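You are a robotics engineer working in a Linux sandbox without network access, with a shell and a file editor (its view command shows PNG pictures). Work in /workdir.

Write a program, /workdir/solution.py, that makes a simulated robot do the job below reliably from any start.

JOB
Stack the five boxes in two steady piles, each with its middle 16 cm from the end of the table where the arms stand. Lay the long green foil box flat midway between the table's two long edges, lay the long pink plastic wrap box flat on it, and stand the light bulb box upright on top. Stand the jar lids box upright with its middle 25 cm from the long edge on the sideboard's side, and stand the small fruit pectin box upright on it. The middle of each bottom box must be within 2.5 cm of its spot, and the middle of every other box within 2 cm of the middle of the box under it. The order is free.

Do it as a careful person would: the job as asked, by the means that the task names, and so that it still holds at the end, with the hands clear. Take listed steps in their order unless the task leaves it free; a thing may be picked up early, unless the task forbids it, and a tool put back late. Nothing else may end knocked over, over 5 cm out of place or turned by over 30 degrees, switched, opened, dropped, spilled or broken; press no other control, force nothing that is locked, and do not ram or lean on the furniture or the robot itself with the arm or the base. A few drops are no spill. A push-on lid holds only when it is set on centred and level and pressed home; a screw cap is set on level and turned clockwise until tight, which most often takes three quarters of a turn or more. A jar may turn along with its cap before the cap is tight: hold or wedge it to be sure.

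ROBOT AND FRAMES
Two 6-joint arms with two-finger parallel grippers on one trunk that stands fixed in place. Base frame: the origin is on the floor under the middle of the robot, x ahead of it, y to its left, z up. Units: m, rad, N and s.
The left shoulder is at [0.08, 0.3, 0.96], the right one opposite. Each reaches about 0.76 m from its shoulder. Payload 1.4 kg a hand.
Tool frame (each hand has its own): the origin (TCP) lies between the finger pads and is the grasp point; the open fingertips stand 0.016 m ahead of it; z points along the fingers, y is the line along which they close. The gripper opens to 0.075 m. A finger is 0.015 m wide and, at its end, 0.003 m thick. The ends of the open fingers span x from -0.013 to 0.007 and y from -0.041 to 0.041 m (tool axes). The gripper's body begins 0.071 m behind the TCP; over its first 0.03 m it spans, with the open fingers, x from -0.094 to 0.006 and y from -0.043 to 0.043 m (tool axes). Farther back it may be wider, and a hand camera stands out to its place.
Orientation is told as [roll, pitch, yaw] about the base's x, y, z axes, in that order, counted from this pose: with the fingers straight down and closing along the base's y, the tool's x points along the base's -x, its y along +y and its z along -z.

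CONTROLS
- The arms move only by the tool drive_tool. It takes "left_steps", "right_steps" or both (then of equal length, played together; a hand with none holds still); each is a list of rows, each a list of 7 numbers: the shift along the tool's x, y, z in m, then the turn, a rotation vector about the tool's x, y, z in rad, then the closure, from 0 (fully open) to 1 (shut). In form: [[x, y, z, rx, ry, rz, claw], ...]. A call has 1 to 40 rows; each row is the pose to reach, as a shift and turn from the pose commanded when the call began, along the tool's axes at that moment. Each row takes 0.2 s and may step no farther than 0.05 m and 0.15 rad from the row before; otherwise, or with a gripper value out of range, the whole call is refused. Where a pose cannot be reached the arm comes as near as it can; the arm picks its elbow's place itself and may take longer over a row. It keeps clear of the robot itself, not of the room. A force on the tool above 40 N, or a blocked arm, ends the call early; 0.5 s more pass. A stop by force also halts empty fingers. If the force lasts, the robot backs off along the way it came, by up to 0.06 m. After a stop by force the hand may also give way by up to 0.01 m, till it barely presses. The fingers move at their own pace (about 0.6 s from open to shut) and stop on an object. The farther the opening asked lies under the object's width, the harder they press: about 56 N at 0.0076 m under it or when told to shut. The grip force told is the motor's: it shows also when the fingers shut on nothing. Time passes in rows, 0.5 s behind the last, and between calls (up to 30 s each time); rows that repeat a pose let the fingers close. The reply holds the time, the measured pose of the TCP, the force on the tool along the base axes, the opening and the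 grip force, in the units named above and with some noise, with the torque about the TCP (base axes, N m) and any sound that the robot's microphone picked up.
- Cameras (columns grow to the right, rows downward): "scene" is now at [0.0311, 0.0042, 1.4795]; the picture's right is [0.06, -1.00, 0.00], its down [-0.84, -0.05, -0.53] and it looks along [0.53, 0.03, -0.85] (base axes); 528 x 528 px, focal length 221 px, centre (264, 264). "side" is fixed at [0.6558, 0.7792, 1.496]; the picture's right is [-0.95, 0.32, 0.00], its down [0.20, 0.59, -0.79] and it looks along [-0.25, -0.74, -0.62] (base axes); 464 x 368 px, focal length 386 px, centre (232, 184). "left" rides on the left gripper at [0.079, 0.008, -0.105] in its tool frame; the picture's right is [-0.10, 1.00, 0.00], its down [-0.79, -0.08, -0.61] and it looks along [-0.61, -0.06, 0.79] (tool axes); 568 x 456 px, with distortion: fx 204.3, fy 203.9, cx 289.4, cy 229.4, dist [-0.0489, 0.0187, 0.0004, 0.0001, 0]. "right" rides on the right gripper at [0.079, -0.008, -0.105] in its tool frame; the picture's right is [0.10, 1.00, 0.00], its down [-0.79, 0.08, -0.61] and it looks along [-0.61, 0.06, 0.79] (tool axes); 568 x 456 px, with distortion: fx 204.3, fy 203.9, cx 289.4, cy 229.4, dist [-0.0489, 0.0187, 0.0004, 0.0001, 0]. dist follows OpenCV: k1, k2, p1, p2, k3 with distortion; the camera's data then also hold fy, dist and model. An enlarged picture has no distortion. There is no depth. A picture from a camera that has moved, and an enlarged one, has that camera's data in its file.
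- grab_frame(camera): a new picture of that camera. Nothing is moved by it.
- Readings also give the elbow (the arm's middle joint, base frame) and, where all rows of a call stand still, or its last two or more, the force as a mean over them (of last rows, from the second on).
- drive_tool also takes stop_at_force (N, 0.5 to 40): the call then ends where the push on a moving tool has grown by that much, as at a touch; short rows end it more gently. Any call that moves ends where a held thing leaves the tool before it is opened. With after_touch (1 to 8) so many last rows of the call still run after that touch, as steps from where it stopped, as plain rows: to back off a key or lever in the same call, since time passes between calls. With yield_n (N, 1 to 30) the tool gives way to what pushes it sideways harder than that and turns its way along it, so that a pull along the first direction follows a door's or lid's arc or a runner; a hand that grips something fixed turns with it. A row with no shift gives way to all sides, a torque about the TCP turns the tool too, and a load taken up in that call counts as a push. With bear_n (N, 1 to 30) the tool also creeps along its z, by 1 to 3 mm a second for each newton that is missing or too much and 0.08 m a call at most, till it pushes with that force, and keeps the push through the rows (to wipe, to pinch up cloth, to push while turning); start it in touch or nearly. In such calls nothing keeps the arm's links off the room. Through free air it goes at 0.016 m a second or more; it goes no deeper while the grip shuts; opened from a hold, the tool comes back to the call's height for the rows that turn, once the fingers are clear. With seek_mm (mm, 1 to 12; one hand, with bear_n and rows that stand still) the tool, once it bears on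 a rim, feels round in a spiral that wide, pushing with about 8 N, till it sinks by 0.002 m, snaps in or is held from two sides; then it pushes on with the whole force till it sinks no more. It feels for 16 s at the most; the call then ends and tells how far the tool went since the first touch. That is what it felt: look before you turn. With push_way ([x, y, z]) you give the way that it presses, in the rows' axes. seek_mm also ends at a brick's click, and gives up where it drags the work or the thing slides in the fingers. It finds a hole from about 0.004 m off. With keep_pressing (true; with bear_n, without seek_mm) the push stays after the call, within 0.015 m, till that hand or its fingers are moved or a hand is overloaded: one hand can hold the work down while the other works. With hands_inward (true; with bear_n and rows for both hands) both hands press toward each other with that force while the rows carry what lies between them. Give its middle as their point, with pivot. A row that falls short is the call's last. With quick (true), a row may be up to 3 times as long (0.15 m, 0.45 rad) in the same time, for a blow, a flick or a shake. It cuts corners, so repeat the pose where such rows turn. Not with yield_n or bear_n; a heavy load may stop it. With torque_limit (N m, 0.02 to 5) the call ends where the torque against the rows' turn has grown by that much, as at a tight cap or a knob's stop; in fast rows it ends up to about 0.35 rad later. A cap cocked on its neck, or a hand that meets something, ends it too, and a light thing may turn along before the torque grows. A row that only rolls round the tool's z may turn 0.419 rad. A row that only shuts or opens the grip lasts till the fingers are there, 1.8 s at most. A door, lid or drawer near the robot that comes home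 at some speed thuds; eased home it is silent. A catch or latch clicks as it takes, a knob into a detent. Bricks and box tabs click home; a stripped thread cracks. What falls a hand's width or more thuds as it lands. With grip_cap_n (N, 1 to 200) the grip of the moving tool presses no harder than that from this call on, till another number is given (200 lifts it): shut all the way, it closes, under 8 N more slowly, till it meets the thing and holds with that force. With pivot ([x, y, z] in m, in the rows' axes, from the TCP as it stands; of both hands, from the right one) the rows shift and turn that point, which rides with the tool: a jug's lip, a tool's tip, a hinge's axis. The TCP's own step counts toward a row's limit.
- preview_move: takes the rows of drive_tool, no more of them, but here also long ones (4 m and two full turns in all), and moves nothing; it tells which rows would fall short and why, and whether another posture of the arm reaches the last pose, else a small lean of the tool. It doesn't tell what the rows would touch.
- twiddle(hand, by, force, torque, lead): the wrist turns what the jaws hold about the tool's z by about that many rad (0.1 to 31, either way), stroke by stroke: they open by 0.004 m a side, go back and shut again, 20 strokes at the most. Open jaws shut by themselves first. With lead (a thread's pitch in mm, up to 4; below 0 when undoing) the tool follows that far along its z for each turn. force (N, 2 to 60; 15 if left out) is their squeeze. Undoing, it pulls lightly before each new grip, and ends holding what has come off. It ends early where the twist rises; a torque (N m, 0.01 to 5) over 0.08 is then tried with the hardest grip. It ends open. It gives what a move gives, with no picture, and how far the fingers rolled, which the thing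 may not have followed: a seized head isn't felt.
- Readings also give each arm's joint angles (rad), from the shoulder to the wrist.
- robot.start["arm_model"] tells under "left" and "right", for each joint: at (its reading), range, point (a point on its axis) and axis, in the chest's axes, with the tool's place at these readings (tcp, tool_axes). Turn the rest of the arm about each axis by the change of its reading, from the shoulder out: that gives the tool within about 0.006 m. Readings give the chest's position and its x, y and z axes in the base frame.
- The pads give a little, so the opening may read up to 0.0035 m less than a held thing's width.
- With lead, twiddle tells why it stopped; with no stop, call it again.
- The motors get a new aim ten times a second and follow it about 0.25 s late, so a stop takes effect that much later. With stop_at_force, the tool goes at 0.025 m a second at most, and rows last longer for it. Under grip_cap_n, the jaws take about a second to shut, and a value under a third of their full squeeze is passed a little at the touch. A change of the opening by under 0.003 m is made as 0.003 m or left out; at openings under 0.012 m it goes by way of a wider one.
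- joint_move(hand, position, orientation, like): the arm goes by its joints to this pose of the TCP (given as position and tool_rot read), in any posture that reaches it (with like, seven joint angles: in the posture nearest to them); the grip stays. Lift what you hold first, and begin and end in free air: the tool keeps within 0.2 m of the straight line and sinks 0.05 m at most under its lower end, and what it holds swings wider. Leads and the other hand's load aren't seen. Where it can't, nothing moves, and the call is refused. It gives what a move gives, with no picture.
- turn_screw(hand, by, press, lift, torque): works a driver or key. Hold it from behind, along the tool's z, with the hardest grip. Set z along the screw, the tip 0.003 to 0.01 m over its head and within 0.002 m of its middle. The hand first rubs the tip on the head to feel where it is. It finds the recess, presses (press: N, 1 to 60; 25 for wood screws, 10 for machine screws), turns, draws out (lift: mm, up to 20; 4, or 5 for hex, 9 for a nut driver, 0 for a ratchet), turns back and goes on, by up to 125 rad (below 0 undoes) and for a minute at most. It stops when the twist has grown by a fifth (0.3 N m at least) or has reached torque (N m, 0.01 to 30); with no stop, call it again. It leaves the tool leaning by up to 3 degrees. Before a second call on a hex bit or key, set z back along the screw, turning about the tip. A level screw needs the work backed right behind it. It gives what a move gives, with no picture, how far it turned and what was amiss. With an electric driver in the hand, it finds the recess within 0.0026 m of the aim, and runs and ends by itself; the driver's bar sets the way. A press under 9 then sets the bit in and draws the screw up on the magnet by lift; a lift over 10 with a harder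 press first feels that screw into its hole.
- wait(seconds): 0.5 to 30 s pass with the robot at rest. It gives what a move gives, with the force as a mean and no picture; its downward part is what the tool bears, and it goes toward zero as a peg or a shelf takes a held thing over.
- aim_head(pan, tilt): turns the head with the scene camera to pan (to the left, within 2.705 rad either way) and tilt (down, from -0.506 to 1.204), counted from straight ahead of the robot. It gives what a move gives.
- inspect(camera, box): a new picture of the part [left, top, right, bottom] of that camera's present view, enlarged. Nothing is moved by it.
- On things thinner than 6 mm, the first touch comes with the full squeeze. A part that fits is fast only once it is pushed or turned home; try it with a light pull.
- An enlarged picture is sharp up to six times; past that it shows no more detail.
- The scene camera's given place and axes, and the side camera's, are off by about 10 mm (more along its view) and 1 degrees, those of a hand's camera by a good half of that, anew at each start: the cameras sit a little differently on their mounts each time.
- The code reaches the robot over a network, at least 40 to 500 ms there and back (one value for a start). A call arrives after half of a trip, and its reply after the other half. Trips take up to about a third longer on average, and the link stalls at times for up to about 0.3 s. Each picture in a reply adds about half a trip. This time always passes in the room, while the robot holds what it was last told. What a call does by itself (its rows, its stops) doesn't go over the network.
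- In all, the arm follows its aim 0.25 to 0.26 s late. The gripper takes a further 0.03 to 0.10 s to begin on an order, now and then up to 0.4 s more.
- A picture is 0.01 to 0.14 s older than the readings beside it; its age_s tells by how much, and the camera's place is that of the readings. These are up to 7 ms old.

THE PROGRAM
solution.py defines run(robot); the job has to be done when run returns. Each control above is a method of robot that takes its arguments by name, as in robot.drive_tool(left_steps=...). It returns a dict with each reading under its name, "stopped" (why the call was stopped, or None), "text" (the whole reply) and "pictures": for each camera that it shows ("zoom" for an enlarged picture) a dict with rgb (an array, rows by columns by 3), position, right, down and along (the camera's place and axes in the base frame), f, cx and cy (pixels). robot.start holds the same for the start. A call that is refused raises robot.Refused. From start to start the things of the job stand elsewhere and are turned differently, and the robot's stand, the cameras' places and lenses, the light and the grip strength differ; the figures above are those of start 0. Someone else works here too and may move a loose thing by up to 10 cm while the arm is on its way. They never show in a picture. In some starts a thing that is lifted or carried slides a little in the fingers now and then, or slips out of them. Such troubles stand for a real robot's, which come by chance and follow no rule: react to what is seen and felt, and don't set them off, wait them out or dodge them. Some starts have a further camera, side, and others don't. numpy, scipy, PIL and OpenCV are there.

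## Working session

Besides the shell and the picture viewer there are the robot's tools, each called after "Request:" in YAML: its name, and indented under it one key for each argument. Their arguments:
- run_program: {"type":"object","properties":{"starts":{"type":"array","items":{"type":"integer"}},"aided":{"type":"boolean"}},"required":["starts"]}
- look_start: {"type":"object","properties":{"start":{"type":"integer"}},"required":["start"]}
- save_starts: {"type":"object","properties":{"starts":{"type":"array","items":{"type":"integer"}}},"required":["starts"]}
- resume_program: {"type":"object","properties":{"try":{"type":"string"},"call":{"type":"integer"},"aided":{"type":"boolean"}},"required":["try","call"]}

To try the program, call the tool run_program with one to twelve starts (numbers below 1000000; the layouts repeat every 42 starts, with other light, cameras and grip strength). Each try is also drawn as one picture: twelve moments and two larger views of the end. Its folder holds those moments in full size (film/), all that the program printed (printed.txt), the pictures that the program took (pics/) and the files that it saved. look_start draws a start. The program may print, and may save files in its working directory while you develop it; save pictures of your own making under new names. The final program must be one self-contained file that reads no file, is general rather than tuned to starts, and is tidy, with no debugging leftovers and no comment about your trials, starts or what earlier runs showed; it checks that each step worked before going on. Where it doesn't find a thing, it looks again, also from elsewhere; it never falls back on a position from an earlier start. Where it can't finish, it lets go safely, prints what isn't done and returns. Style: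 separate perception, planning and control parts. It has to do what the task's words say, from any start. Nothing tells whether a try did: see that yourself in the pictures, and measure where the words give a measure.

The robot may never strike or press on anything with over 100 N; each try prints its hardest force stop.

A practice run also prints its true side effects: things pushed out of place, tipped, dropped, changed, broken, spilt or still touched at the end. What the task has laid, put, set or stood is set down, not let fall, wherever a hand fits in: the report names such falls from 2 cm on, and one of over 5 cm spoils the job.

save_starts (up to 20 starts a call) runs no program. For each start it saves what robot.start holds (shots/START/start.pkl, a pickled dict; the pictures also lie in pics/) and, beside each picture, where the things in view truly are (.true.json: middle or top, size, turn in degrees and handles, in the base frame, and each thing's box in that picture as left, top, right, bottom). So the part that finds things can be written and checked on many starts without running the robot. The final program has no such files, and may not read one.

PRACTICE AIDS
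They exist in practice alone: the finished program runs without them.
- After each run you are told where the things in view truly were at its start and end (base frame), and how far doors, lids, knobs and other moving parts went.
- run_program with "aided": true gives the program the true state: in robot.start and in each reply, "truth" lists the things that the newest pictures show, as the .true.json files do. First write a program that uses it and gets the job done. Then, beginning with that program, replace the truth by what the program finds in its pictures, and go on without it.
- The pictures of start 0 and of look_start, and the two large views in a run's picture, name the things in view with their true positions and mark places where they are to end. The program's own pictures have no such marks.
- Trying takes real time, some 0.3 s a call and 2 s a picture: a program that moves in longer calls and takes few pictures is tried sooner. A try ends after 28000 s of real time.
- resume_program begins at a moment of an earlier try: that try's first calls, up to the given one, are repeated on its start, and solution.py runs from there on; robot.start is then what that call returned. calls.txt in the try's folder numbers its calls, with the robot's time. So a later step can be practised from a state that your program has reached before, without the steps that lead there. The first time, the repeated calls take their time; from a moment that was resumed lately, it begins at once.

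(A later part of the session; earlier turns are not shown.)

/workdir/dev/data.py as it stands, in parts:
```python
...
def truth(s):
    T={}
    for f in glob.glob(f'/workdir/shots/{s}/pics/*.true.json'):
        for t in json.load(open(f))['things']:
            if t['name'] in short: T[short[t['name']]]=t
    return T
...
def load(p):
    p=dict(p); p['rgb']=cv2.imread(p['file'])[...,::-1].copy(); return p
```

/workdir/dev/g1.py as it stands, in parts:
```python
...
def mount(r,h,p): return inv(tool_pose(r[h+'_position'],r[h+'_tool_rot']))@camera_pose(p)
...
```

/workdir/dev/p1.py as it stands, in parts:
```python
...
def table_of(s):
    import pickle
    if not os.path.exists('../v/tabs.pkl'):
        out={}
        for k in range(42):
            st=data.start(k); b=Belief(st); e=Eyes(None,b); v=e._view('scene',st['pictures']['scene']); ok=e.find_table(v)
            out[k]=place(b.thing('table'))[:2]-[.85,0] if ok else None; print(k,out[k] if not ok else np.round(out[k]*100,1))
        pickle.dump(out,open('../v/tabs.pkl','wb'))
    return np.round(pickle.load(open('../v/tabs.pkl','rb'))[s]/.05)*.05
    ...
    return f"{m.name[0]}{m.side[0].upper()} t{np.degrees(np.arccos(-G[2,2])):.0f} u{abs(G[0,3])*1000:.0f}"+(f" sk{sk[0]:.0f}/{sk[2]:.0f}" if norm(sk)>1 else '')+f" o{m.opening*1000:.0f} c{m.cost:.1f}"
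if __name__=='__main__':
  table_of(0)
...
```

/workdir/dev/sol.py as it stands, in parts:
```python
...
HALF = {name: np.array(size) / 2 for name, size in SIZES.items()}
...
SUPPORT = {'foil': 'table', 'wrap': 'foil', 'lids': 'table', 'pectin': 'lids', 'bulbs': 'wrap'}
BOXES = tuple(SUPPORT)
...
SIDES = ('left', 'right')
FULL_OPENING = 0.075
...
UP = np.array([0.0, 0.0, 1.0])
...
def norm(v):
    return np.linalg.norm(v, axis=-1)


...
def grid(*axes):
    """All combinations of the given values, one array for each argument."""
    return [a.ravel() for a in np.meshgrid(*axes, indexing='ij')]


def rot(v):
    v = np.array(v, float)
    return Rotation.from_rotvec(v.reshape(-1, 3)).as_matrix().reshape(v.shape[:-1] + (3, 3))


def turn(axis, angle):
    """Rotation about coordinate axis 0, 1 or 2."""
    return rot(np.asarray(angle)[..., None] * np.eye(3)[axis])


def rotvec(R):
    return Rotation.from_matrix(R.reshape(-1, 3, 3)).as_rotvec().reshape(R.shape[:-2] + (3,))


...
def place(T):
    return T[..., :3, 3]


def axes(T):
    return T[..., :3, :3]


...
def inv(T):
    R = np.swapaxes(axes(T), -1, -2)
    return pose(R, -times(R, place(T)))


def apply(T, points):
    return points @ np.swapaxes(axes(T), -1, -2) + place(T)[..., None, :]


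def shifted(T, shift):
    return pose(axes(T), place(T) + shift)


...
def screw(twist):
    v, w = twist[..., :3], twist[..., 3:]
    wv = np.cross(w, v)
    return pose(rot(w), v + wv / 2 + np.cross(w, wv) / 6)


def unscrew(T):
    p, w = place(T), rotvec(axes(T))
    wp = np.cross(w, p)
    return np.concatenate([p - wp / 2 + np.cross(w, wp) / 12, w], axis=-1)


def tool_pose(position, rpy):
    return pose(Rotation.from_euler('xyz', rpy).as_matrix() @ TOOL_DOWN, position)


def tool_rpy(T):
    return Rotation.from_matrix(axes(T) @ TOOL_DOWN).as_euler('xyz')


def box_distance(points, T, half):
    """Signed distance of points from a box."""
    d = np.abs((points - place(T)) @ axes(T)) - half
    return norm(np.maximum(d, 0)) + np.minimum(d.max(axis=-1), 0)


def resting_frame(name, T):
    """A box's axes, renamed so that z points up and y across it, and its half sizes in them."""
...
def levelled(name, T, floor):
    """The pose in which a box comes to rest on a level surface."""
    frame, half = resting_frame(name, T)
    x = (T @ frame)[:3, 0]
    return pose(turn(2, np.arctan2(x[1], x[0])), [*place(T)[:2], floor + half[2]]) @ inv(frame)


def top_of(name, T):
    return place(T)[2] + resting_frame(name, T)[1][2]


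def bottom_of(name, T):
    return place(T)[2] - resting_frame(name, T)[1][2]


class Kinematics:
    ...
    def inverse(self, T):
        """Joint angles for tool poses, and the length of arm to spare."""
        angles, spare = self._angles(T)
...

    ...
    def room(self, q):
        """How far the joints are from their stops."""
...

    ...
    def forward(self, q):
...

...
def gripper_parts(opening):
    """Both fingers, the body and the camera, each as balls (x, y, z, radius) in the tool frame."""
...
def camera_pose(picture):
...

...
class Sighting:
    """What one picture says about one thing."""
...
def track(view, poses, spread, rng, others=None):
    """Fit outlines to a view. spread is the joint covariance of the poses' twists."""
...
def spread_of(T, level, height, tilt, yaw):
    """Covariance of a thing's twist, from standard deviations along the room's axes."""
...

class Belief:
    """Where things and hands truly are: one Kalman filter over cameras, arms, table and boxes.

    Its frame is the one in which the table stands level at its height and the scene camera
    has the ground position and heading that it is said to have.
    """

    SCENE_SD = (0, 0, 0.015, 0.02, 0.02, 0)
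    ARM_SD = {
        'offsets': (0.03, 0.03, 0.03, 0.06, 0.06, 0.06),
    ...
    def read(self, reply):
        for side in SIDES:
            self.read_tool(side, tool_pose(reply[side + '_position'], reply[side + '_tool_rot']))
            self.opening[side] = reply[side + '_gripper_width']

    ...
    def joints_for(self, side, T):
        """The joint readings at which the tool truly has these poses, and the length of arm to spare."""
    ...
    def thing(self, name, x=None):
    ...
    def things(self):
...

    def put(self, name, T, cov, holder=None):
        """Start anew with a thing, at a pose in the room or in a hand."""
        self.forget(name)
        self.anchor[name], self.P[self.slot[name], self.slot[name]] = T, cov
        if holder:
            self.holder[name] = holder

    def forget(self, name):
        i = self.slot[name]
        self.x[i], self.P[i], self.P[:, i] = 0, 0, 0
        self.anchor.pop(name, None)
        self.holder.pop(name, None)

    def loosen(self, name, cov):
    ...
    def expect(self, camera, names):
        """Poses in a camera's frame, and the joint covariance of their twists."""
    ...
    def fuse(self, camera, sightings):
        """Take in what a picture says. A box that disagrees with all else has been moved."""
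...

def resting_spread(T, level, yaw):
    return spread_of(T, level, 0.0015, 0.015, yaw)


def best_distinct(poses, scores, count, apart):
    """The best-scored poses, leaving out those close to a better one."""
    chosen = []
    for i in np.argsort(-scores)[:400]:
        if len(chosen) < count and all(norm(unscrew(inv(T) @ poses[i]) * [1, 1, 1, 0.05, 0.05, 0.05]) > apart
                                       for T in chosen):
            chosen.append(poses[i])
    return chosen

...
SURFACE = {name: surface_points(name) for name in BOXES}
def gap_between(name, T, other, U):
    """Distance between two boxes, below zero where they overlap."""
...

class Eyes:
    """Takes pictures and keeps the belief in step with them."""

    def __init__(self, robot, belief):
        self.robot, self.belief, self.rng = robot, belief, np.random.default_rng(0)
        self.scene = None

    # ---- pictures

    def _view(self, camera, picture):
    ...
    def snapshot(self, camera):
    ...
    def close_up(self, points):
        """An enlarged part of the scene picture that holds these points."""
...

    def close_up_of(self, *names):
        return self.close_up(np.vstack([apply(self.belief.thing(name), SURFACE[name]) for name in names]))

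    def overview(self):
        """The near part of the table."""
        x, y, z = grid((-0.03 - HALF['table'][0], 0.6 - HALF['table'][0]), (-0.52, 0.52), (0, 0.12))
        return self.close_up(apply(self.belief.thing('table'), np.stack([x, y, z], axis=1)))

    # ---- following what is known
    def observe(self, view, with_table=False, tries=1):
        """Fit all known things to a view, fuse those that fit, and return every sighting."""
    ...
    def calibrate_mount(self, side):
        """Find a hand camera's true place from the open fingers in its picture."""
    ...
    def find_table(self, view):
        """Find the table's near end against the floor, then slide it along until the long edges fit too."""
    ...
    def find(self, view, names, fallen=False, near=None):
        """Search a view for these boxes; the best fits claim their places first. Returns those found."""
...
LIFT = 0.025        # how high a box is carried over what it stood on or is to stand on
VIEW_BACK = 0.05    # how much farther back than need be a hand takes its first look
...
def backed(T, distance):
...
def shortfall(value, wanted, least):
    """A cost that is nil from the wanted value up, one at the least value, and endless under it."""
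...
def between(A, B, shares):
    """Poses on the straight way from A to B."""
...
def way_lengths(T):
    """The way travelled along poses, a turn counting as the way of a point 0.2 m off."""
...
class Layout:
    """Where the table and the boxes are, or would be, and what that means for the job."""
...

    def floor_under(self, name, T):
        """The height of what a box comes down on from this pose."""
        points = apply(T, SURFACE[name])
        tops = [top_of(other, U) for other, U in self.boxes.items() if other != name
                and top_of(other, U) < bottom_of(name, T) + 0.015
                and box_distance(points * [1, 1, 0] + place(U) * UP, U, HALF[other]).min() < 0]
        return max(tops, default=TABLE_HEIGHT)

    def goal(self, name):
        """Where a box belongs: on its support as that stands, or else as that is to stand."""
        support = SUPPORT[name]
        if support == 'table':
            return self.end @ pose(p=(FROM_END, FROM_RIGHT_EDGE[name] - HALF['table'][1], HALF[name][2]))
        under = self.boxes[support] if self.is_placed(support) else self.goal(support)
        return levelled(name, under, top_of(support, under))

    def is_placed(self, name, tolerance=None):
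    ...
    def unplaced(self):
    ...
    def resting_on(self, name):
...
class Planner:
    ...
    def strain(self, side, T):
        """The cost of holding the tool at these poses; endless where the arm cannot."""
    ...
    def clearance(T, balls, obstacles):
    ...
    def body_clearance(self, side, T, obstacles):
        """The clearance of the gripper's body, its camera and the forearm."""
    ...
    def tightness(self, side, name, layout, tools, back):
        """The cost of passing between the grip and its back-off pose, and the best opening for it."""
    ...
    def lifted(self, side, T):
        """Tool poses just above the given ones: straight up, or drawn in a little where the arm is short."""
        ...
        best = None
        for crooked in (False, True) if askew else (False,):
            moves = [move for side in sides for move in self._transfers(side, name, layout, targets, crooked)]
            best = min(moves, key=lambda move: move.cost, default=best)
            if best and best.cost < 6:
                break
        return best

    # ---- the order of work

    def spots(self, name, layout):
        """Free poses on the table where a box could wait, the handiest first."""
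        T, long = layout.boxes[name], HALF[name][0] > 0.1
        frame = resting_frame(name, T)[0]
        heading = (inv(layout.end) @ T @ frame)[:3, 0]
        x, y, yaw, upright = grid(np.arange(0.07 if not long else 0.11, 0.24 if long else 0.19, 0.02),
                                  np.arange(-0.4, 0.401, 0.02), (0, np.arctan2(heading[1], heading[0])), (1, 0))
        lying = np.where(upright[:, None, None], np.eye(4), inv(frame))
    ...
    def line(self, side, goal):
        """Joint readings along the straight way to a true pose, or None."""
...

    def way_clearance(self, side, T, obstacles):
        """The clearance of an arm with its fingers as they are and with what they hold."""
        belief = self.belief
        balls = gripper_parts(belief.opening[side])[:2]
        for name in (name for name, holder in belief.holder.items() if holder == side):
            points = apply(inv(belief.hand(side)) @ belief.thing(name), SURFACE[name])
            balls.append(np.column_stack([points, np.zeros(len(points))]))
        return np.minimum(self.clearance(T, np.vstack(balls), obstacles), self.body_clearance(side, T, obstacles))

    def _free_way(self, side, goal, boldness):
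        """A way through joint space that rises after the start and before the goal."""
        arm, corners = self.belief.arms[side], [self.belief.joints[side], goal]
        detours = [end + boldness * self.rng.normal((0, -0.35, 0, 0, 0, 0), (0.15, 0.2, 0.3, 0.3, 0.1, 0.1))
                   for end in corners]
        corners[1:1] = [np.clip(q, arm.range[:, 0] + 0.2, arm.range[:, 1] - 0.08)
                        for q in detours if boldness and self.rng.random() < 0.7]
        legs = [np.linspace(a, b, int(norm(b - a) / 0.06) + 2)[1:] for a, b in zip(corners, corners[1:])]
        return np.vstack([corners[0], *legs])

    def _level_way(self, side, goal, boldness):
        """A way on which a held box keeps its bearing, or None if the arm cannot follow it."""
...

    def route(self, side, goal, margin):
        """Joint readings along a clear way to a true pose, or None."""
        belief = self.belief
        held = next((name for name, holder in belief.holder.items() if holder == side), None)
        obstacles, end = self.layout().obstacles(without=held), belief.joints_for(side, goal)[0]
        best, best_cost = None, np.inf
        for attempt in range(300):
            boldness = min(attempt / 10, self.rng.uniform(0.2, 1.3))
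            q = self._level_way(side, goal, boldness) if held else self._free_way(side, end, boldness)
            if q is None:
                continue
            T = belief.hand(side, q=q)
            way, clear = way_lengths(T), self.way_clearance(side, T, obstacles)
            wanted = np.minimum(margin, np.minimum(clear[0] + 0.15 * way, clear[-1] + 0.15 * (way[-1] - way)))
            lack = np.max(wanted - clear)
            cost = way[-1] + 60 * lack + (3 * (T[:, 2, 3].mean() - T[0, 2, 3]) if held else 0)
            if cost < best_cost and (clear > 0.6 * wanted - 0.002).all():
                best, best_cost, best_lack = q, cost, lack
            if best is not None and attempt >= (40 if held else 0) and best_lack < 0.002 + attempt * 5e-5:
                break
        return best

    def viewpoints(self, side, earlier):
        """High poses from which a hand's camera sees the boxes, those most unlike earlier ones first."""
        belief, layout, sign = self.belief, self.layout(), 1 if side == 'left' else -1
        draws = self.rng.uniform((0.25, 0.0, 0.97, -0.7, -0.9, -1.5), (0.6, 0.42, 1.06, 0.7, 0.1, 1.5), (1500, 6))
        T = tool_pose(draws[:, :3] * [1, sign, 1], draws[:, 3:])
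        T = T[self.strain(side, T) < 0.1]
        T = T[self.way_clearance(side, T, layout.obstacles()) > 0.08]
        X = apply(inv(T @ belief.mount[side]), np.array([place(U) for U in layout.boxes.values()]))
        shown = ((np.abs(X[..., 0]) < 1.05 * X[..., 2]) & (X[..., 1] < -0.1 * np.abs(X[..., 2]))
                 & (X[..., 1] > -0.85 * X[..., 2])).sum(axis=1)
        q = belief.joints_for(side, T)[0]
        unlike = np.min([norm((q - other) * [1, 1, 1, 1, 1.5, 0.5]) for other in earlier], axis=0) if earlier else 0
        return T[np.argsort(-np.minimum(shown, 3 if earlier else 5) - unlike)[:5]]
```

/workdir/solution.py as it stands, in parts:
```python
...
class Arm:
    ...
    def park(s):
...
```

```bash
cd /workdir; python - <<'E'
import re
p='src/c_belief.py'; s=open(p).read()
s=s.replace('''class Belief:
''','''def resting_spread(T, level, yaw):
    return spread_of(T, level, 0.0015, 0.015, yaw)


def sliding_spread(T, slide, swing, give=0.0):
    """Covariance of the twist of a thing that has this pose in a hand and may move between the pads."""
    J = unscrew(inv(T) @ screw(1e-6 * np.eye(6)) @ T).T / 1e-6
    return J @ np.diag([slide, give, slide, 15 * give, swing, 15 * give]) ** 2 @ J.T


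class Belief:
''',1)
s=s.replace('''    def forget(self, name):
''','''    def attach(self, name, side):
        """The fingers have closed on a box, and it has lined up with their pads."""
        T = inv(self.hand(side)) @ self.thing(name)
        across = T[:3, np.abs(T[1, :3]).argmax()]
        T = pose(rot(np.cross(across, (0, np.sign(across[1]), 0)))) @ T
        T[1, 3] = 0
        self.put(name, T, sliding_spread(T, 0.003, 0.04, 0.001), side)

    def detach(self, name, floor):
        T = levelled(name, self.thing(name), floor)
        self.put(name, T, resting_spread(T, 0.004, 0.04))

    def held_by(self, side):
        return next((name for name, holder in self.holder.items() if holder == side), None)

    def in_hand(self, name):
        return self.anchor[name] @ screw(self.x[self.slot[name]])

    def forget(self, name):
''',1)
open(p,'w').write(s)

p='src/d_eyes.py'; s=open(p).read()
s=s.replace('''def resting_spread(T, level, yaw):
    return spread_of(T, level, 0.0015, 0.015, yaw)


''','',1)
s=s.replace('''    def overview(self):
        """The near part of the table."""
        x, y, z = grid((-0.03 - HALF['table'][0], 0.6 - HALF['table'][0]), (-0.52, 0.52), (0, 0.12))
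        return self.close_up(apply(self.belief.thing('table'), np.stack([x, y, z], axis=1)))
''','''    def overview(self, right=-0.52, left=0.52):
        """The near part of the table, or a strip of it."""
        x, y, z = grid((-0.03 - HALF['table'][0], 0.6 - HALF['table'][0]), (right, left), (0, 0.12))
        return self.close_up(apply(self.belief.thing('table'), np.stack([x, y, z], axis=1)))
''',1)
s+='''
    def search_view(self, view):
        """Search a view for all boxes whose places are not known, standing or fallen."""
        for fallen in (False, True, False):
            self.find(view, self.belief.missing(), fallen)

    # ---- looking round

    def locate_table(self):
        """Find the table and confirm it in an enlarged picture, turning the head if need be."""
        for pan, tilt in HEAD_POSES:
            self.belief.read(self.robot.aim_head(pan=pan, tilt=tilt))
            view = self.snapshot('scene')
            if self.find_table(view):
                self.observe(view, with_table=True)
                if self.observe(self.overview(), with_table=True)['table'].good:
                    return True
        return False

    def survey(self, closely=()):
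        """With the arms out of the way, confirm each box where it is thought to be or find it anew."""
        belief = self.belief
        for name in belief.boxes():
            belief.loosen(name, spread_of(belief.thing(name), 0.002, 0.0005, 0.005, 0.02))
        overview = self.overview()
        confirmed = self._confirmed(overview, with_table=True) - set(closely)
        for name in belief.boxes():
            if name not in confirmed:
                confirmed |= self._confirmed(self.close_up_of(name))
        layout = Layout(belief.things())
        for name in belief.boxes():
            if name not in confirmed and not confirmed & set(layout.resting_on(name)):
                belief.forget(name)
        self.search_view(overview)
        for middle in (0.0, 0.3, -0.3):
            if belief.missing():
                self.search_view(self.overview(middle - 0.22, middle + 0.22))
        for name in belief.boxes():
            if name not in confirmed:
                confirmed |= self._confirmed(self.close_up_of(name))

    def _confirmed(self, view, with_table=False):
        return {name for name, s in self.observe(view, with_table).items() if s.good and s.seen > 150}

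    def glance(self, side, around=()):
        """Look with a hand's camera, and with the head's around some boxes. Returns the boxes seen."""
        belief, held = self.belief, self.belief.held_by(side)
        views = [self.snapshot(side)] + ([self.close_up_of(*around, margin=0.08)] if around else [])
        seen, missed = set(), set()
        if held:
            belief.loosen(held, sliding_spread(belief.in_hand(held), 0.002, 0.03))
        for view in views:
            sightings = self.observe(view)
            if held and not sightings[held].good and sightings[held].seen > 40:
                sightings[held] = self._follow_slide(view, held)
            seen |= {name for name, s in sightings.items() if s.good}
            missed |= {name for name, s in sightings.items() if s.missed}
        for name in missed - seen - {held} if around else ():
            self.find(views[-1], [name], near=place(belief.thing(name)))
        return seen

    def _follow_slide(self, view, name):
        """Seek a held box as far as it may have slid."""
        belief = self.belief
        slide = sliding_spread(belief.in_hand(name), 0.012, 0.25)
        others = belief.expect(view.camera, belief.boxes())[0]
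        poses, spread = belief.expect(view.camera, [name])
        spread = spread + slide + np.diag([0.0005] * 3 + [0.005] * 3) ** 2
        sighting = max((track(view, poses, spread, self.rng, others)[name] for _ in range(5)),
                       key=lambda s: s.share)
        if sighting.good:
            belief.loosen(name, slide)
            belief.fuse(view.camera, {name: sighting})
        return sighting
'''
s=s.replace('''    def close_up_of(self, *names):
        return self.close_up(np.vstack([apply(self.belief.thing(name), SURFACE[name]) for name in names]))
''','''    def close_up_of(self, *names, margin=0.02):
        return self.close_up(np.vstack([apply(self.belief.thing(name), SURFACE[name] + margin * np.sign(SURFACE[name]))
                                        for name in names]))
''',1)
s=s.replace('''class Eyes:
''','''HEAD_POSES = ((0.15, 0.95), (0.0, 0.85), (0.3, 1.05), (0.1, 0.75))


class Eyes:
''',1)
open(p,'w').write(s)

p='src/c_belief.py'; s=open(p).read()
s=s.replace('''    def put(self, name''','''    def boxes(self):
        return [name for name in BOXES if name in self.anchor]

    def missing(self):
        return [name for name in BOXES if name not in self.anchor]

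    def put(self, name''',1)
open(p,'w').write(s)

p='src/e_plan.py'; s=open(p).read()
old=s[s.index('    def way_clearance'):s.index('    def _free_way')]
new='''    def way_clearance(self, side, T, obstacles):
        """The clearance of an arm with its fingers as they are and with what they hold."""
        balls, held = gripper_parts(self.belief.opening[side])[:2], self.belief.held_by(side)
        if held:
            points = apply(self.belief.in_hand(held), SURFACE[held])
            balls.append(np.column_stack([points, np.zeros(len(points))]))
        return np.minimum(self.clearance(T, np.vstack(balls), obstacles), self.body_clearance(side, T, obstacles))

'''
s=s.replace(old,new,1)
old=s[s.index('    def route'):s.index('    def viewpoints')]
new='''    def route(self, side, goal, margin):
        """Joint readings along a clear way to a true pose, or None. Boxes go low, an empty hand goes high."""
        belief, held = self.belief, self.belief.held_by(side)
        obstacles, end = self.layout().obstacles(without=held), belief.joints_for(side, goal)[0]
        best, best_cost, best_lack = None, np.inf, np.inf
        for attempt in range(300):
            boldness = min(attempt / 10, self.rng.uniform(0.2, 1.3))
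            q = self._level_way(side, goal, boldness) if held else self._free_way(side, end, boldness)
            if q is None:
                continue
            T = belief.hand(side, q=q)
            way, clear = way_lengths(T), self.way_clearance(side, T, obstacles)
            wanted = np.minimum(margin, np.minimum(clear[0] + 0.15 * way, clear[-1] + 0.15 * (way[-1] - way)))
            lack, heights = np.max(wanted - clear), place(T)[1:, 2]
            low_travel = norm(np.diff(place(T)[:, :2], axis=0)) @ np.clip((0.95 - heights) / 0.05, 0, 1)
            cost = way[-1] + 60 * lack + (3 * heights.mean() if held else 4 * low_travel)
            if cost < best_cost and (clear > 0.6 * wanted - 0.002).all():
                best, best_cost, best_lack = q, cost, lack
            if attempt >= 40 and best_lack < 0.002 + attempt * 5e-5:
                break
        return best

'''
s=s.replace(old,new,1)
open(p,'w').write(s)
E
cat > src/f_control.py <<'E'


# ======================================================================================
# Control
# ======================================================================================

FAST, STEADY, SLOW = 0.026, 0.016, 0.007      # way per row, in m
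GRIP_FORCE = 45
TOUCH_FORCE = 25
MOST_MOVES = 24


class Trouble(Exception):
    """A step did not work; the job looks again and plans anew."""


def distance(A, B):
    return way_lengths(np.array([A, B]))[-1]


def resampled(q, lengths, at):
    return np.stack([np.interp(at, lengths, joint) for joint in q.T], axis=1)


class Arm:
    """Drives one arm, aiming each joint ahead by as much as its friction holds it back."""

    FRICTION = np.array([0.004, 0.008, 0.008, 0.006, 0.006, 0.005])

    def __init__(self, robot, belief, side):
        self.robot, self.belief, self.side, self.model = robot, belief, side, belief.arms[side]
        sign = 1 if side == 'left' else -1
        self.parked = tool_pose((0.2, sign * 0.52, 1.04), (0, -0.1, sign * 1.0))
        self.aim, self.closure, self.droop = self.reading(), 0.0, np.zeros(6)

    def reading(self):
        return self.model.forward(self.belief.joints[self.side])

    def _drive(self, aims, **options):
        steps = inv(self.aim) @ aims
        rows = np.column_stack([place(steps), rotvec(axes(steps)), np.full(len(aims), self.closure)])
        try:
            reply = self.robot.drive_tool(**{self.side + '_steps': rows.tolist()}, **options)
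        except self.robot.Refused as refusal:
            raise Trouble(f'a move was refused: {refusal}') from refusal
        self.belief.read(reply)
        self.aim = self.reading() if reply['stopped'] else aims[-1]
        return not reply['stopped']

    def follow(self, way, pace, free=True, **options):
        """Pass through joint readings, gently at both ends. Returns whether nothing stopped the arm."""
        q = resampled(way, np.arange(len(way)), np.linspace(0, len(way) - 1, 8 * len(way)))
        leads = [self.model.inverse(self.aim)[0] - q[0]]
        for step in np.diff(q, axis=0):
            leads.append(np.clip(leads[-1] + 4 * step, self.droop - self.FRICTION, self.droop + self.FRICTION))
        q = q + leads
        lengths = way_lengths(self.model.forward(q)) + 1e-9 * np.arange(len(q))
        ends = np.linspace(0, lengths[-1], int(lengths[-1] / min(37 * pace, 0.6)) + 2)
        for start, end in zip(ends, ends[1:]):
            count = int((end - start) / pace) + 3
            speeds = np.minimum(np.minimum(np.arange(count) + 1, count - np.arange(count)), 3)
            at = start + (end - start) * np.cumsum(speeds) / speeds.sum()
            if not self._drive(self.model.forward(resampled(q, lengths, at)), **options):
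                return False
        if free:
            self.droop = np.clip(self.droop + 0.6 * (way[-1] - self.belief.joints[self.side]), -0.04, 0.04)
        return True

    def open(self, opening):
        self.closure = 1 - opening / FULL_OPENING
        self._drive(self.aim[None])

    def grip(self):
        self.closure = 1.0
        self._drive(np.array([self.aim] * 2), grip_cap_n=GRIP_FORCE)

    def come_to_rest(self):
        """Take up the parked pose from nearby; this also sets the arm's aim to a known value."""
        try:
            self.belief.read(self.robot.joint_move(
                hand=self.side, position=place(self.parked).tolist(), orientation=tool_rpy(self.parked).tolist()))
            self.aim, self.droop = self.parked, np.zeros(6)
        except self.robot.Refused:
            pass

    def clear_the_view(self):
        """Before anything is known: straight up over all boxes, then aside."""
        start = self.reading()
        raised = between(start, shifted(start, max(0.99 - start[2, 3], 0.01) * UP), np.linspace(0, 1, 10))
        parked = self.model.inverse(self.parked)[0]
        if not (self.follow(self.model.inverse(raised)[0], STEADY)
                and self.follow(np.linspace(self.belief.joints[self.side], parked, 20), FAST)):
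            raise Trouble(f'the {self.side} arm cannot leave its place')
        self.come_to_rest()


class Hand:
    """The checked steps by which one hand moves a box."""

    def __init__(self, arm, eyes, planner):
        self.arm, self.eyes, self.planner = arm, eyes, planner
        self.side, self.belief = arm.side, arm.belief
        self.way_out = 0.0      # how far the fingers have to back off to be clear of a box

    # ---- moving

    def pose(self):
        return self.belief.hand(self.side)

    def _follow(self, way, pace, **options):
        if way is None:
            raise Trouble(f'the {self.side} hand has no way to where it should go')
        unstopped, held = self.arm.follow(way, pace, **options), self.belief.held_by(self.side)
        if held and not self._grips(held):
            self.belief.forget(held)
            self.way_out = 0.0
            raise Trouble(f'the {held} box slipped out of the fingers')
        return unstopped

    def _grips(self, name):
        width = 2 * HALF[name] @ np.abs(self.belief.in_hand(name)[1, :3]).round()
        return abs(self.belief.opening[self.side] + 0.001 - width) < 0.006

    def travel(self, goal, margin):
        pace = STEADY if self.belief.held_by(self.side) else FAST
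        if not self._follow(self.planner.route(self.side, goal, margin), pace):
            raise Trouble(f'the {self.side} arm met something on its way')

    def reach(self, goal, tolerance=0.002):
        """Go straight to a pose in free air, and correct what the joints leave."""
        for _ in range(3):
            if distance(self.pose(), goal) > tolerance and not self._follow(self.planner.line(self.side, goal), SLOW):
                raise Trouble(f'the {self.side} hand met something')

    def feel_towards(self, goal):
        """Go straight to a pose, stopping at a touch."""
        return self._follow(self.planner.line(self.side, goal), SLOW, free=False, stop_at_force=TOUCH_FORCE)

    def withdraw(self):
        """Back the open fingers off whatever they are round, and park."""
        if self.way_out:
            self._follow(self.planner.line(self.side, self.planner.way_back(self.side, self.way_out)), SLOW)
            self.way_out = 0.0
        self.travel(self.belief.hand(self.side, q=self.arm.model.inverse(self.arm.parked)[0]), 0.05)
        self.arm.come_to_rest()

    # ---- looking

    def look_from_above(self, earlier):
        """Take a picture from a new high place."""
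        for goal in self.planner.viewpoints(self.side, earlier):
            way = self.planner.route(self.side, goal, 0.06)
            if way is not None:
                earlier.append(way[-1])
                self._follow(way, FAST)
                return self.eyes.snapshot(self.side)
        raise Trouble(f'the {self.side} hand has no place to look from')

    def calibrate(self):
        """Learn where the hand truly is by looking at the boxes from several sides."""
        if not any(self.eyes.calibrate_mount(self.side) for _ in range(2)):
            print(f'The {self.side} fingers were not made out; their camera is taken to sit as it is said to.')
        earlier, fitted = [], 0
        while fitted < 4 and len(earlier) < 9:
            sightings = self.eyes.observe(self.look_from_above(earlier), tries=3 if fitted < 2 else 1)
            fitted += sum(s.good for s in sightings.values()) >= 2
        self.withdraw()

    def confirm(self, name, around=()):
        if name not in self.eyes.glance(self.side, around) and name not in self.eyes.glance(self.side, [name]):
            raise Trouble(f'the {name} box is not where it was')

    # ---- taking

    def take(self, move):
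        name, belief = move.name, self.belief
        planned = belief.thing(name)

        def entry(back):
            if distance(planned, belief.thing(name)) > 0.02:
                raise Trouble(f'the {name} box has been moved')
            return backed(belief.thing(name) @ move.entry, back)

        self.arm.open(move.opening)
        self.travel(self.planner.hover(self.side, entry(move.back)), 0.035)
        self.confirm(name)
        self.reach(entry(move.back), 0.004)
        self.confirm(name, around=[name])
        if not self.planner.can_enter(move):
            raise Trouble(f'there is no room for the fingers at the {name} box')
        self.reach(entry(move.back))
        self.way_out = move.back
        for _ in range(2):
            self.feel_towards(entry(0))
            self.confirm(name)
            if distance(self.pose(), entry(0)) < 0.005:
                break
        if distance(self.pose(), entry(0)) > 0.009:
            raise Trouble(f'the fingers did not get round the {name} box')
        self.arm.grip()
        belief.attach(name, self.side)
        if not self._grips(name):
            belief.detach(name, bottom_of(name, planned))
            self.arm.open(move.opening)
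            raise Trouble(f'the fingers did not close on the {name} box')
        self.reach(self.planner.lifted(self.side, self.pose()), 0.008)
        self.confirm(name, around=[name])

    # ---- setting down

    def put(self, target):
        """Set the held box down at a pose, which moves with what it is to rest on."""
        belief, name = self.belief, self.belief.held_by(self.side)
        support = self.planner.layout().support_under(name, target)
        on_support, expected = inv(belief.thing(support)) @ target, belief.thing(support)
        around = [name] if support == 'table' else [name, support]

        def tool(height):
            if distance(expected, belief.thing(support)) > 0.02:
                raise Trouble(f'what the {name} box is to rest on has been moved')
            aim = belief.thing(support) @ on_support
            return shifted(levelled(name, aim, self._floor(support)), height * UP) @ inv(belief.in_hand(name))

        self.travel(tool(LIFT), 0.02)
        self.confirm(name, around)
        if not self.planner.layout().is_free(name, target):
            raise Trouble(f'the place for the {name} box is not free')
        self.reach(tool(0.012), 0.003)
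        self.confirm(name)
        self.reach(tool(0.012))
        for _ in range(3):
            self.feel_towards(tool(-0.003))
            self.confirm(name, around)
            if bottom_of(name, belief.thing(name)) < self._floor(support) + 0.003:
                return self.let_go()
        raise Trouble(f'the {name} box does not come down')

    def _floor(self, support):
        return top_of(support, self.belief.thing(support))

    def let_go(self):
        name = self.belief.held_by(self.side)
        self.belief.detach(name, self.planner.layout().floor_under(name, self.belief.thing(name)))
        opening, self.way_out = self.planner.release(self.side, name)
        self.arm.open(opening)
        self.eyes.glance(self.side)

    def put_anywhere(self, origin):
        """Be rid of a held box safely: where it came from, on a free spot, or right below."""
        name, layout = self.belief.held_by(self.side), self.planner.layout()
        for target in [origin, *self.planner.spots(name, layout)]:
            try:
                if self.belief.held_by(self.side) and self.planner.can_put(self.side, target):
                    self.put(target)
            except Trouble as trouble:
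                print(f'Setting aside: {trouble}.')
        if self.belief.held_by(self.side):
            T = self.belief.thing(name)
            gap = bottom_of(name, T) - self.planner.layout().floor_under(name, T)
            self.feel_towards(shifted(self.pose(), -(gap + 0.003) * UP))
            self.let_go()


class Job:
    def __init__(self, robot):
        self.belief = Belief(robot.start)
        self.eyes, self.planner = Eyes(robot, self.belief), Planner(self.belief)
        self.hands = {side: Hand(Arm(robot, self.belief, side), self.eyes, self.planner) for side in SIDES}

    def prepare(self):
        for hand in self.hands.values():
            hand.arm.clear_the_view()
        if not self.eyes.locate_table():
            raise Trouble('the table was not found')
        self.eyes.survey()
        for hand in self.hands.values():
            hand.calibrate()

    def look_round(self, closely=()):
        """Survey the table, and seek what the head does not see with the hands' cameras."""
        self.eyes.survey(closely)
        for hand in self.hands.values():
            earlier = []
            while self.belief.missing() and len(earlier) < 3:
                self.eyes.search_view(hand.look_from_above(earlier))
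            if earlier:
                hand.withdraw()

    def next_move(self):
        layout = self.planner.layout()
        ready = [name for name in layout.unplaced()
                 if name in layout.boxes and (SUPPORT[name] == 'table' or layout.is_placed(SUPPORT[name]))]
        return next(filter(None, map(self.planner.next_move, ready)), None)

    def carry_out(self, move):
        hand, origin = self.hands[move.side], self.belief.thing(move.name)
        try:
            hand.take(move)
            hand.put(move.target)
        except Trouble as trouble:
            print(f'Planning anew: {trouble}.')
            if self.belief.held_by(move.side):
                hand.put_anywhere(origin)
        hand.withdraw()

    def work(self):
        self.prepare()
        self.look_round()
        for _ in range(MOST_MOVES):
            move = self.next_move()
            if move is None:
                return
            self.carry_out(move)
            self.look_round(closely=[move.name])

    def unfinished(self):
        return self.planner.layout().unplaced() if 'table' in self.belief.anchor else BOXES


def run(robot):
    job = Job(robot)
    try:
        job.work()
    except Trouble as trouble:
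        print(f'Giving up: {trouble}.')
    undone = job.unfinished()
    print(f'Not in place: {", ".join(undone)}.' if undone else 'Both piles stand.')
E
python - <<'E'
p='/workdir/src/e_plan.py'; s=open(p).read()
old=s[s.index('    def floor_under'):s.index('    def goal(self')]
new='''    def support_under(self, name, T):
        """What a box comes down on from this pose."""
        points = apply(T, SURFACE[name])
        below = [other for other, U in self.boxes.items() if other != name
                 and top_of(other, U) < bottom_of(name, T) + 0.015
                 and box_distance(points * [1, 1, 0] + place(U) * UP, U, HALF[other]).min() < 0]
        return max(below, key=lambda other: top_of(other, self.boxes[other]), default='table')

    def floor_under(self, name, T):
        support = self.support_under(name, T)
        return top_of(support, self.things[support])

    def is_free(self, name, T):
        return all(gap_between(name, shifted(T, 0.012 * UP), other, U) > 0.004
                   for other, U in self.boxes.items() if other != name)

'''
s=s.replace(old,new,1)
s=s.replace('''    # ---- the order of work
''','''    # ---- the ends of a move, as things stand

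    def hover(self, side, standoff):
        """The pose from which a hand takes its first look at a box."""
        options = backed(standoff, VIEW_BACK * np.array([1, 0.7, 0.4, 0.2]))
        clear = self.way_clearance(side, options, self.layout().obstacles())
        return options[np.argmin(self.strain(side, options) + shortfall(clear, 0.03, 0) + 0.3 * np.arange(4))]

    def can_enter(self, move):
        tool = self.belief.thing(move.name) @ move.entry
        way = backed(tool, move.back * np.linspace(0, 1, 4))
        return self.way_clearance(move.side, way, self.layout().obstacles(without=move.name)).min() > -0.003

    def can_put(self, side, target):
        name, layout = self.belief.held_by(side), self.layout()
        tools = shifted(target, np.array([[0], [LIFT]]) * UP) @ inv(self.belief.in_hand(name))
        return (layout.is_free(name, target) and np.isfinite(self.strain(side, tools)).all()
                and self.body_clearance(side, tools, layout.obstacles(without=name)).min() > 0.005)

    def release(self, side, name):
        """The opening with which to let go of a box, and how far the fingers then have to back off."""
        tool, layout = self.belief.hand(side), self.layout()
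        depth = top_of(name, layout.boxes[name]) - tool[2, 3]
        back = (max(depth, 0) + 0.034) / max(-tool[2, 2], 0.5)
        return self.tightness(side, name, layout, tool[None], np.array([back]))[1][0], back

    def way_back(self, side, distance):
        """The pose behind the present one, along the fingers as nearly as the arm can."""
        goal = backed(self.belief.hand(side), distance)
        along, swing = grid(np.arange(-0.03, 0.031, 0.01), np.arange(-0.3, 0.31, 0.05))
        options = goal @ pose(turn(1, swing), along[:, None] * [1, 0, 0])
        sinking = np.maximum(goal[2, 3] - options[:, 2, 3], 0)
        return options[np.argmin(self.strain(side, options) + np.abs(swing) / 0.1 + np.abs(along) / 0.01 + sinking / 0.002)]

    # ---- the order of work
''',1)
open(p,'w').write(s)
E
cat > dev/rec.py <<'E'

# ---- development recorder ----
import pickle as _pickle, time as _time
_SHORT={'box of aluminum foil':'foil','box of fruit pectin':'pectin','box of jar lids':'lids','box of light bulbs':'bulbs','box of plastic wrap':'wrap'}
class _Recorder:
    def __init__(s,robot):
        s._r=robot; s.start=robot.start; s.Refused=robot.Refused; s._f=open('log.pkl','wb'); s._n=0; s._p=0; s._t=0; s._save('start',{},robot.start)
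    def _save(s,name,kw,r):
        if isinstance(r,dict):
            s._t=r.get('t',s._t); s._p+=len(r.get('pictures',{}))
            r=dict(r); r['pictures']={c:{k:v for k,v in p.items() if k!='rgb'} for c,p in r.get('pictures',{}).items()}
        _pickle.dump((name,kw,r),s._f); s._f.flush()
    def __getattr__(s,name):
        def call(**kw):
            try: r=getattr(s._r,name)(**kw)
            except s.Refused as e:
                s._save(name,kw,'REFUSED '+str(e)); raise
            s._n+=1; s._save(name,kw,r); return r
        return call
_run=run
def run(robot):
    t=_time.time(); c=_time.process_time(); rec=_Recorder(robot)
    with open('sol_used.txt','w') as f: f.write(_VERSION)
    try: _run(rec)
    finally: print(f'[dev] real {_time.time()-t:.0f}s cpu {_time.process_time()-c:.0f}s sim {rec._t:.0f}s calls {rec._n} pics {rec._p}')
E
cat > dev/build.sh <<'E'
#!/bin/bash
# build.sh [run|final]: joins the parts into dev/sol.py and solution.py
cd /workdir; cat src/[a-z]_*.py > dev/sol.py
v=$(md5sum dev/sol.py | cut -c1-8); mkdir -p dev/vers; cp dev/sol.py dev/vers/s_$v.py
if [ "$1" = final ]; then cp dev/sol.py solution.py; elif [ "$1" = run ]; then (cat dev/sol.py dev/rec.py; echo "_VERSION='s_$v'") > solution.py; fi
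echo s_$v
E
dev/build.sh; python -m pyflakes dev/sol.py 2>&1 | head
```

```text
s_0a7ed130
python3.13: No module named pyflakes
```

```bash
cd /workdir/dev; cat > mock.py <<'E'
"""kinematic mock: perfect perception, friction, no contact. checks control logic, routes and clearances"""
import sys,time,pickle
import numpy as np, sol, data
from sol import *
np.set_printoptions(precision=3,suppress=True,linewidth=200)
def truepose(n,t): return pose(turn(2,np.radians(t['yaw']+(90 if n in('foil','wrap') else 0))),t['centre'])
def table_of(s):
    t=pickle.load(open('../v/tabs.pkl','rb'))[s%42]; fix={21:(.4,.1),5:(.4,.05),34:(.4,.1),20:(.35,.1),1:(.35,.1),4:(.35,.1),36:(.35,.1)}
    return np.array(fix[s%42]) if s%42 in fix else np.round(t/.05)*.05
class Robot:
    class Refused(Exception): pass
    def __init__(s,k):
        s.start=data.start(k); s.b=Belief(s.start); s.q=dict(s.b.joints); s.cmd={h:s.b.arms[h].forward(s.q[h]) for h in SIDES}; s.w={h:.075 for h in SIDES}
        t=table_of(k); s.things={'table':pose(p=(t[0]+.85,t[1],.7475))}
        for n,t in data.truth(k).items():
            if n!='table': s.things[n]=levelled(n,truepose(n,t),.76)
        s.held={}; s.t=0; s.calls=0; s.worst={}; s.phase=''; s.P=Planner(s.b); s.maxh={}
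    def reply(s):
        r={'stopped':None}
        for h in SIDES:
            T=s.b.arms[h].forward(s.q[h]); r[h+'_position']=place(T); r[h+'_tool_rot']=tool_rpy(T); r[h+'_gripper_width']=s.w[h]
        return r
    def step(s,h,T):
        a=s.b.arms[h]; q,spare=a.inverse(T)
        if spare<0 or a.room(q)<0: s.worst['UNREACH']=min(spare,a.room(q))
        s.q[h]=np.clip(s.q[h],q-Arm.FRICTION,q+Arm.FRICTION); U=a.forward(s.q[h])
        balls=np.vstack(gripper_parts(s.w[h])); name=None
        if h in s.held:
            name,G=s.held[h]; s.things[name]=U@G
            s.maxh[name]=max(s.maxh.get(name,0),bottom_of(name,s.things[name])-.76)
            for o,V in s.things.items():
                if o not in(name,'table'):
                    g=gap_between(name,s.things[name],o,V)
                    if SUPPORT[name]!=o and SUPPORT[o]!=name and g<.008: s.worst[name+'-'+o]=min(s.worst.get(name+'-'+o,1),g)
        for o,V in s.things.items():
            if o!=name:
                g=Planner.clearance(U,balls,[(V,HALF[o])])
                if g<.002: s.worst[h+'-'+o]=min(s.worst.get(h+'-'+o,1),g)
    def drive_tool(s,left_steps=None,right_steps=None,**kw):
        h='left' if left_steps else 'right'; rows=np.array(left_steps or right_steps); s.calls+=1
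        d=np.diff(np.vstack([np.zeros(7),rows]),axis=0)
        if len(rows)>40 or norm(d[:,:3]).max()>.05 or norm(d[:,3:6]).max()>.15: raise s.Refused(f'{len(rows)} {norm(d[:,:3]).max()} {norm(d[:,3:6]).max()}')
        C=s.cmd[h]; w=.075*(1-rows[0,6]); U=s.b.arms[h].forward(s.q[h])
        if w<.001 and h not in s.held:
            for n in BOXES:
                if box_distance(place(U),s.things[n],HALF[n])<0.003:
                    s.b.joints[h]=s.q[h]; s.b.put(n,s.things[n],np.zeros((6,6))); s.b.attach(n,h); s.held[h]=(n,s.b.in_hand(n)); s.b.forget(n); s.w[h]=2*resting_frame(n,s.things[n])[1][1]-.002
            if h not in s.held: s.w[h]=0
        elif w>.001:
            if h in s.held:
                n=s.held.pop(h)[0]; s.things[n]=levelled(n,s.things[n],Layout(s.things).floor_under(n,s.things[n]))
            s.w[h]=w
        for r in rows:
            s.cmd[h]=C@pose(rot(r[3:6]),r[:3]); s.step(h,s.cmd[h]); s.t+=.2
        s.t+=.7; return s.reply()
    def joint_move(s,hand,position,orientation):
        s.cmd[hand]=tool_pose(position,orientation); s.step(hand,s.cmd[hand]); s.t+=1; return s.reply()
class Fake(Eyes):
    def sync(s):
        for n,T in s.robot.things.items():
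            h=s.belief.holder.get(n); s.belief.put(n,inv(s.belief.hand(h))@T if h else T,np.zeros((6,6)),h)
    def locate_table(s): s.sync(); return True
    def survey(s,closely=()): s.sync()
    def glance(s,side,around=()): s.sync(); return set(BOXES)
    def calibrate_mount(s,side):
        b=s.belief; st=s.robot.start; b.mount[side]=inv(tool_pose(st[side+'_position'],st[side+'_tool_rot']))@camera_pose(st['pictures'][side]); return True
    def snapshot(s,c): return None
    def observe(s,v,**k): return {n:Sighting(0,0,0,500,1) for n in BOXES}
sol.Eyes=Fake
if __name__=='__main__':
    for k in map(int,sys.argv[1:]):
        r=Robot(k); t0=time.time(); moves=[]
        co=Job.carry_out
        def carry(self,m,co=co): moves.append(m.name[0]+m.side[0].upper()); co(self,m)
        Job.carry_out=carry; print(k,end=' '); run(r); Job.carry_out=co
        print('   ',' '.join(moves),f'sim {r.t:.0f}s calls {r.calls} cpu {time.time()-t0:.0f}s',{a:round(float(b)*1000,1) for a,b in r.worst.items()},'h',[int(r.maxh.get(n,0)*1000) for n in BOXES],flush=True)
E
export OMP_NUM_THREADS=1 OPENBLAS_NUM_THREADS=1; timeout 500 python mock.py 0 1 2 3
```

```text
0 Both piles stand.
    fR wL pR lR pR bL sim 294s calls 96 cpu 9s {} h [25, 76, 25, 114, 125]
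1 Both piles stand.
    fL wL lR pR bL sim 246s calls 81 cpu 8s {} h [24, 76, 30, 117, 130]
2 Both piles stand.
    wL fL wL lR pR bL sim 287s calls 96 cpu 8s {} h [25, 77, 27, 115, 143]
3 Both piles stand.
    wL fR wL lR pR bL sim 292s calls 97 cpu 8s {'UNREACH': -4.8} h [26, 75, 25, 127, 132]
```

```bash
cd /workdir; dev/build.sh run
```

```text
s_0a7ed130
```

Request:
run_program:
  starts: [0,1,2,3]
  aided: true

```text
start 0: the program ran to its end; ended at 730 s after 316 calls; force stops 0; side effects: light bulbs tipped; light bulbs broken; light bulbs was dropped, not set down; picture: runs/009_start0/film.png
truly, at the start (base frame, m): box of aluminum foil middle [0.558, -0.115, 0.787], turned 90.0 degrees; dining table top [1.25, 0.1, 0.76], turned 90.0 degrees; box of plastic wrap middle [0.628, 0.208, 0.785], turned 90.0 degrees; box of light bulbs middle [0.514, 0.392, 0.817], turned 90.0 degrees; box of jar lids middle [0.483, -0.262, 0.805], turned 90.0 degrees; box of fruit pectin middle [0.554, -0.229, 0.81], turned 180.0 degrees
truly, at the end (base frame, m): box of aluminum foil middle [0.559, 0.102, 0.785], turned 90.0 degrees; box of plastic wrap middle [0.561, 0.101, 0.835], turned 90.0 degrees; box of light bulbs middle [-0.049, 0.183, 0.106], turned -67.0 degrees; box of jar lids middle [0.561, -0.13, 0.805], turned 180.0 degrees; box of fruit pectin middle [0.557, -0.13, 0.9], turned -180.0 degrees
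Planning anew: the bulbs box slipped out of the fingers.
Planning anew: the bulbs box is not where it was.
Planning anew: the bulbs box is not where it was.
Planning anew: the bulbs box is not where it was.
Planning anew: the bulbs box is not where it was.
Not in place: bulbs.
[dev] real 997s cpu 258s sim 730s calls 316 pics 140

start 1: the program ran to its end; ended at 931 s after 605 calls; force stops 0; side effects: light bulbs broken; picture: runs/009_start1/film.png
truly, at the start (base frame, m): box of aluminum foil middle [0.495, -0.021, 0.785], turned 91.0 degrees; box of plastic wrap middle [0.507, 0.175, 0.785], turned 90.0 degrees; box of light bulbs middle [0.489, 0.409, 0.817], turned 90.0 degrees; box of jar lids middle [0.559, -0.187, 0.805], turned 90.0 degrees; box of fruit pectin middle [0.439, -0.218, 0.81], turned 180.0 degrees
truly, at the end (base frame, m): box of aluminum foil middle [0.511, 0.098, 0.785], turned 90.0 degrees; box of plastic wrap middle [0.512, 0.097, 0.835], turned 89.0 degrees; box of light bulbs middle [0.578, 0.408, 0.817], turned 89.0 degrees; box of jar lids middle [0.511, -0.129, 0.805], turned 0.0 degrees; box of fruit pectin middle [0.506, -0.13, 0.9], turned -180.0 degrees
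Planning anew: the wrap box is not where it was.
Planning anew: the wrap box does not come down.
Setting aside: the wrap box does not come down.
Planning anew: the fingers did not close on the bulbs box.
Planning anew: the fingers did not close on the bulbs box.
Planning anew: the fingers did not close on the bulbs box.
Planning anew: the fingers did not close on the bulbs box.
Planning anew: the fingers did not close on the bulbs box.
Planning anew: the bulbs box is not where it was.
Planning anew: the bulbs box is not where it was.
Planning anew: the fingers did not close on the bulbs box.
Planning anew: the fingers did not close on the bulbs box.
Planning anew: the bulbs box is not where it was.
Planning anew: the bulbs box is not where it was.
Planning anew: the bulbs box is not where it was.
Planning anew: the bulbs box is not where it was.
Planning anew: the fingers did not close on the bulbs box.
Planning anew: the bulbs box is not where it was.
Planning anew: the fingers did not close on the bulbs box.
Planning anew: the fingers did not close on the bulbs box.
Not in place: bulbs.
[dev] real 1087s cpu 152s sim 930s calls 605 pics 287

start 2: the program ran to its end; ended at 723 s after 440 calls; force stops 0; side effects: light bulbs broken; picture: runs/009_start2/film.png
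truly, at the start (base frame, m): box of aluminum foil middle [0.636, 0.025, 0.785], turned 90.0 degrees; dining table top [1.2, 0.1, 0.76], turned 90.0 degrees; box of plastic wrap middle [0.587, 0.129, 0.785], turned 90.0 degrees; box of light bulbs middle [0.531, 0.341, 0.817], turned 90.0 degrees; box of jar lids middle [0.577, -0.202, 0.805], turned 90.0 degrees; box of fruit pectin middle [0.403, -0.258, 0.81], turned 180.0 degrees; woven placemat middle [0.819, -0.2, 0.762], its own corners [[1.034, -0.358, 0.763], [1.037, -0.057, 0.763], [0.614, -0.049, 0.762], [0.611, -0.349, 0.763]], 100% lying open
truly, at the end (base frame, m): box of aluminum foil middle [0.509, 0.101, 0.785], turned 90.0 degrees; box of plastic wrap middle [0.512, 0.1, 0.835], turned 90.0 degrees; box of light bulbs middle [0.626, 0.339, 0.817], turned 92.0 degrees; box of jar lids middle [0.51, -0.129, 0.805], turned 0.0 degrees; box of fruit pectin middle [0.509, -0.129, 0.9], turned -179.0 degrees
Planning anew: the wrap box has been moved.
Planning anew: the fingers did not close on the bulbs box.
Planning anew: the fingers did not close on the bulbs box.
Planning anew: the fingers did not close on the bulbs box.
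Planning anew: the fingers did not close on the bulbs box.
Planning anew: the fingers did not close on the bulbs box.
Planning anew: the fingers did not close on the bulbs box.
Planning anew: the fingers did not close on the bulbs box.
Planning anew: the fingers did not close on the bulbs box.
Planning anew: the fingers did not close on the bulbs box.
Planning anew: the fingers did not close on the bulbs box.
Planning anew: the fingers did not close on the bulbs box.
Not in place: bulbs.
[dev] real 842s cpu 115s sim 723s calls 440 pics 195

start 3: the program ran to its end; ended at 1208 s after 682 calls; force stops 0; side effects: light bulbs broken; picture: runs/009_start3/film.png
truly, at the start (base frame, m): box of aluminum foil middle [0.615, -0.102, 0.788], turned 88.0 degrees; box of plastic wrap middle [0.516, 0.111, 0.785], turned 90.0 degrees; box of light bulbs middle [0.452, 0.333, 0.817], turned 90.0 degrees; box of jar lids middle [0.526, -0.264, 0.805], turned 90.0 degrees; box of fruit pectin middle [0.393, -0.14, 0.81], turned 180.0 degrees
truly, at the end (base frame, m): box of aluminum foil middle [0.513, 0.101, 0.785], turned 90.0 degrees; box of plastic wrap middle [0.513, 0.101, 0.835], turned 90.0 degrees; box of light bulbs middle [0.506, 0.336, 0.817], turned 96.0 degrees; box of jar lids middle [0.508, -0.13, 0.805], turned 0.0 degrees; box of fruit pectin middle [0.507, -0.13, 0.9], turned -179.0 degrees
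Planning anew: the lids box does not come down.
Setting aside: the lids box does not come down.
Planning anew: the fingers did not close on the bulbs box.
Planning anew: the fingers did not close on the bulbs box.
Planning anew: the fingers did not close on the bulbs box.
Planning anew: the fingers did not close on the bulbs box.
Planning anew: the fingers did not close on the bulbs box.
Planning anew: the fingers did not close on the bulbs box.
Planning anew: the fingers did not close on the bulbs box.
Planning anew: the fingers did not close on the bulbs box.
Planning anew: the fingers did not close on the bulbs box.
Planning anew: the fingers did not close on the bulbs box.
Planning anew: the fingers did not close on the bulbs box.
Planning anew: the fingers did not close on the bulbs box.
Planning anew: the fingers did not close on the bulbs box.
Planning anew: the fingers did not close on the bulbs box.
Planning anew: the fingers did not close on the bulbs box.
Planning anew: the fingers did not close on the bulbs box.
Planning anew: the fingers did not close on the bulbs box.
Planning anew: the fingers did not close on the bulbs box.
Not in place: bulbs.
[dev] real 1238s cpu 134s sim 1206s calls 682 pics 297
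```

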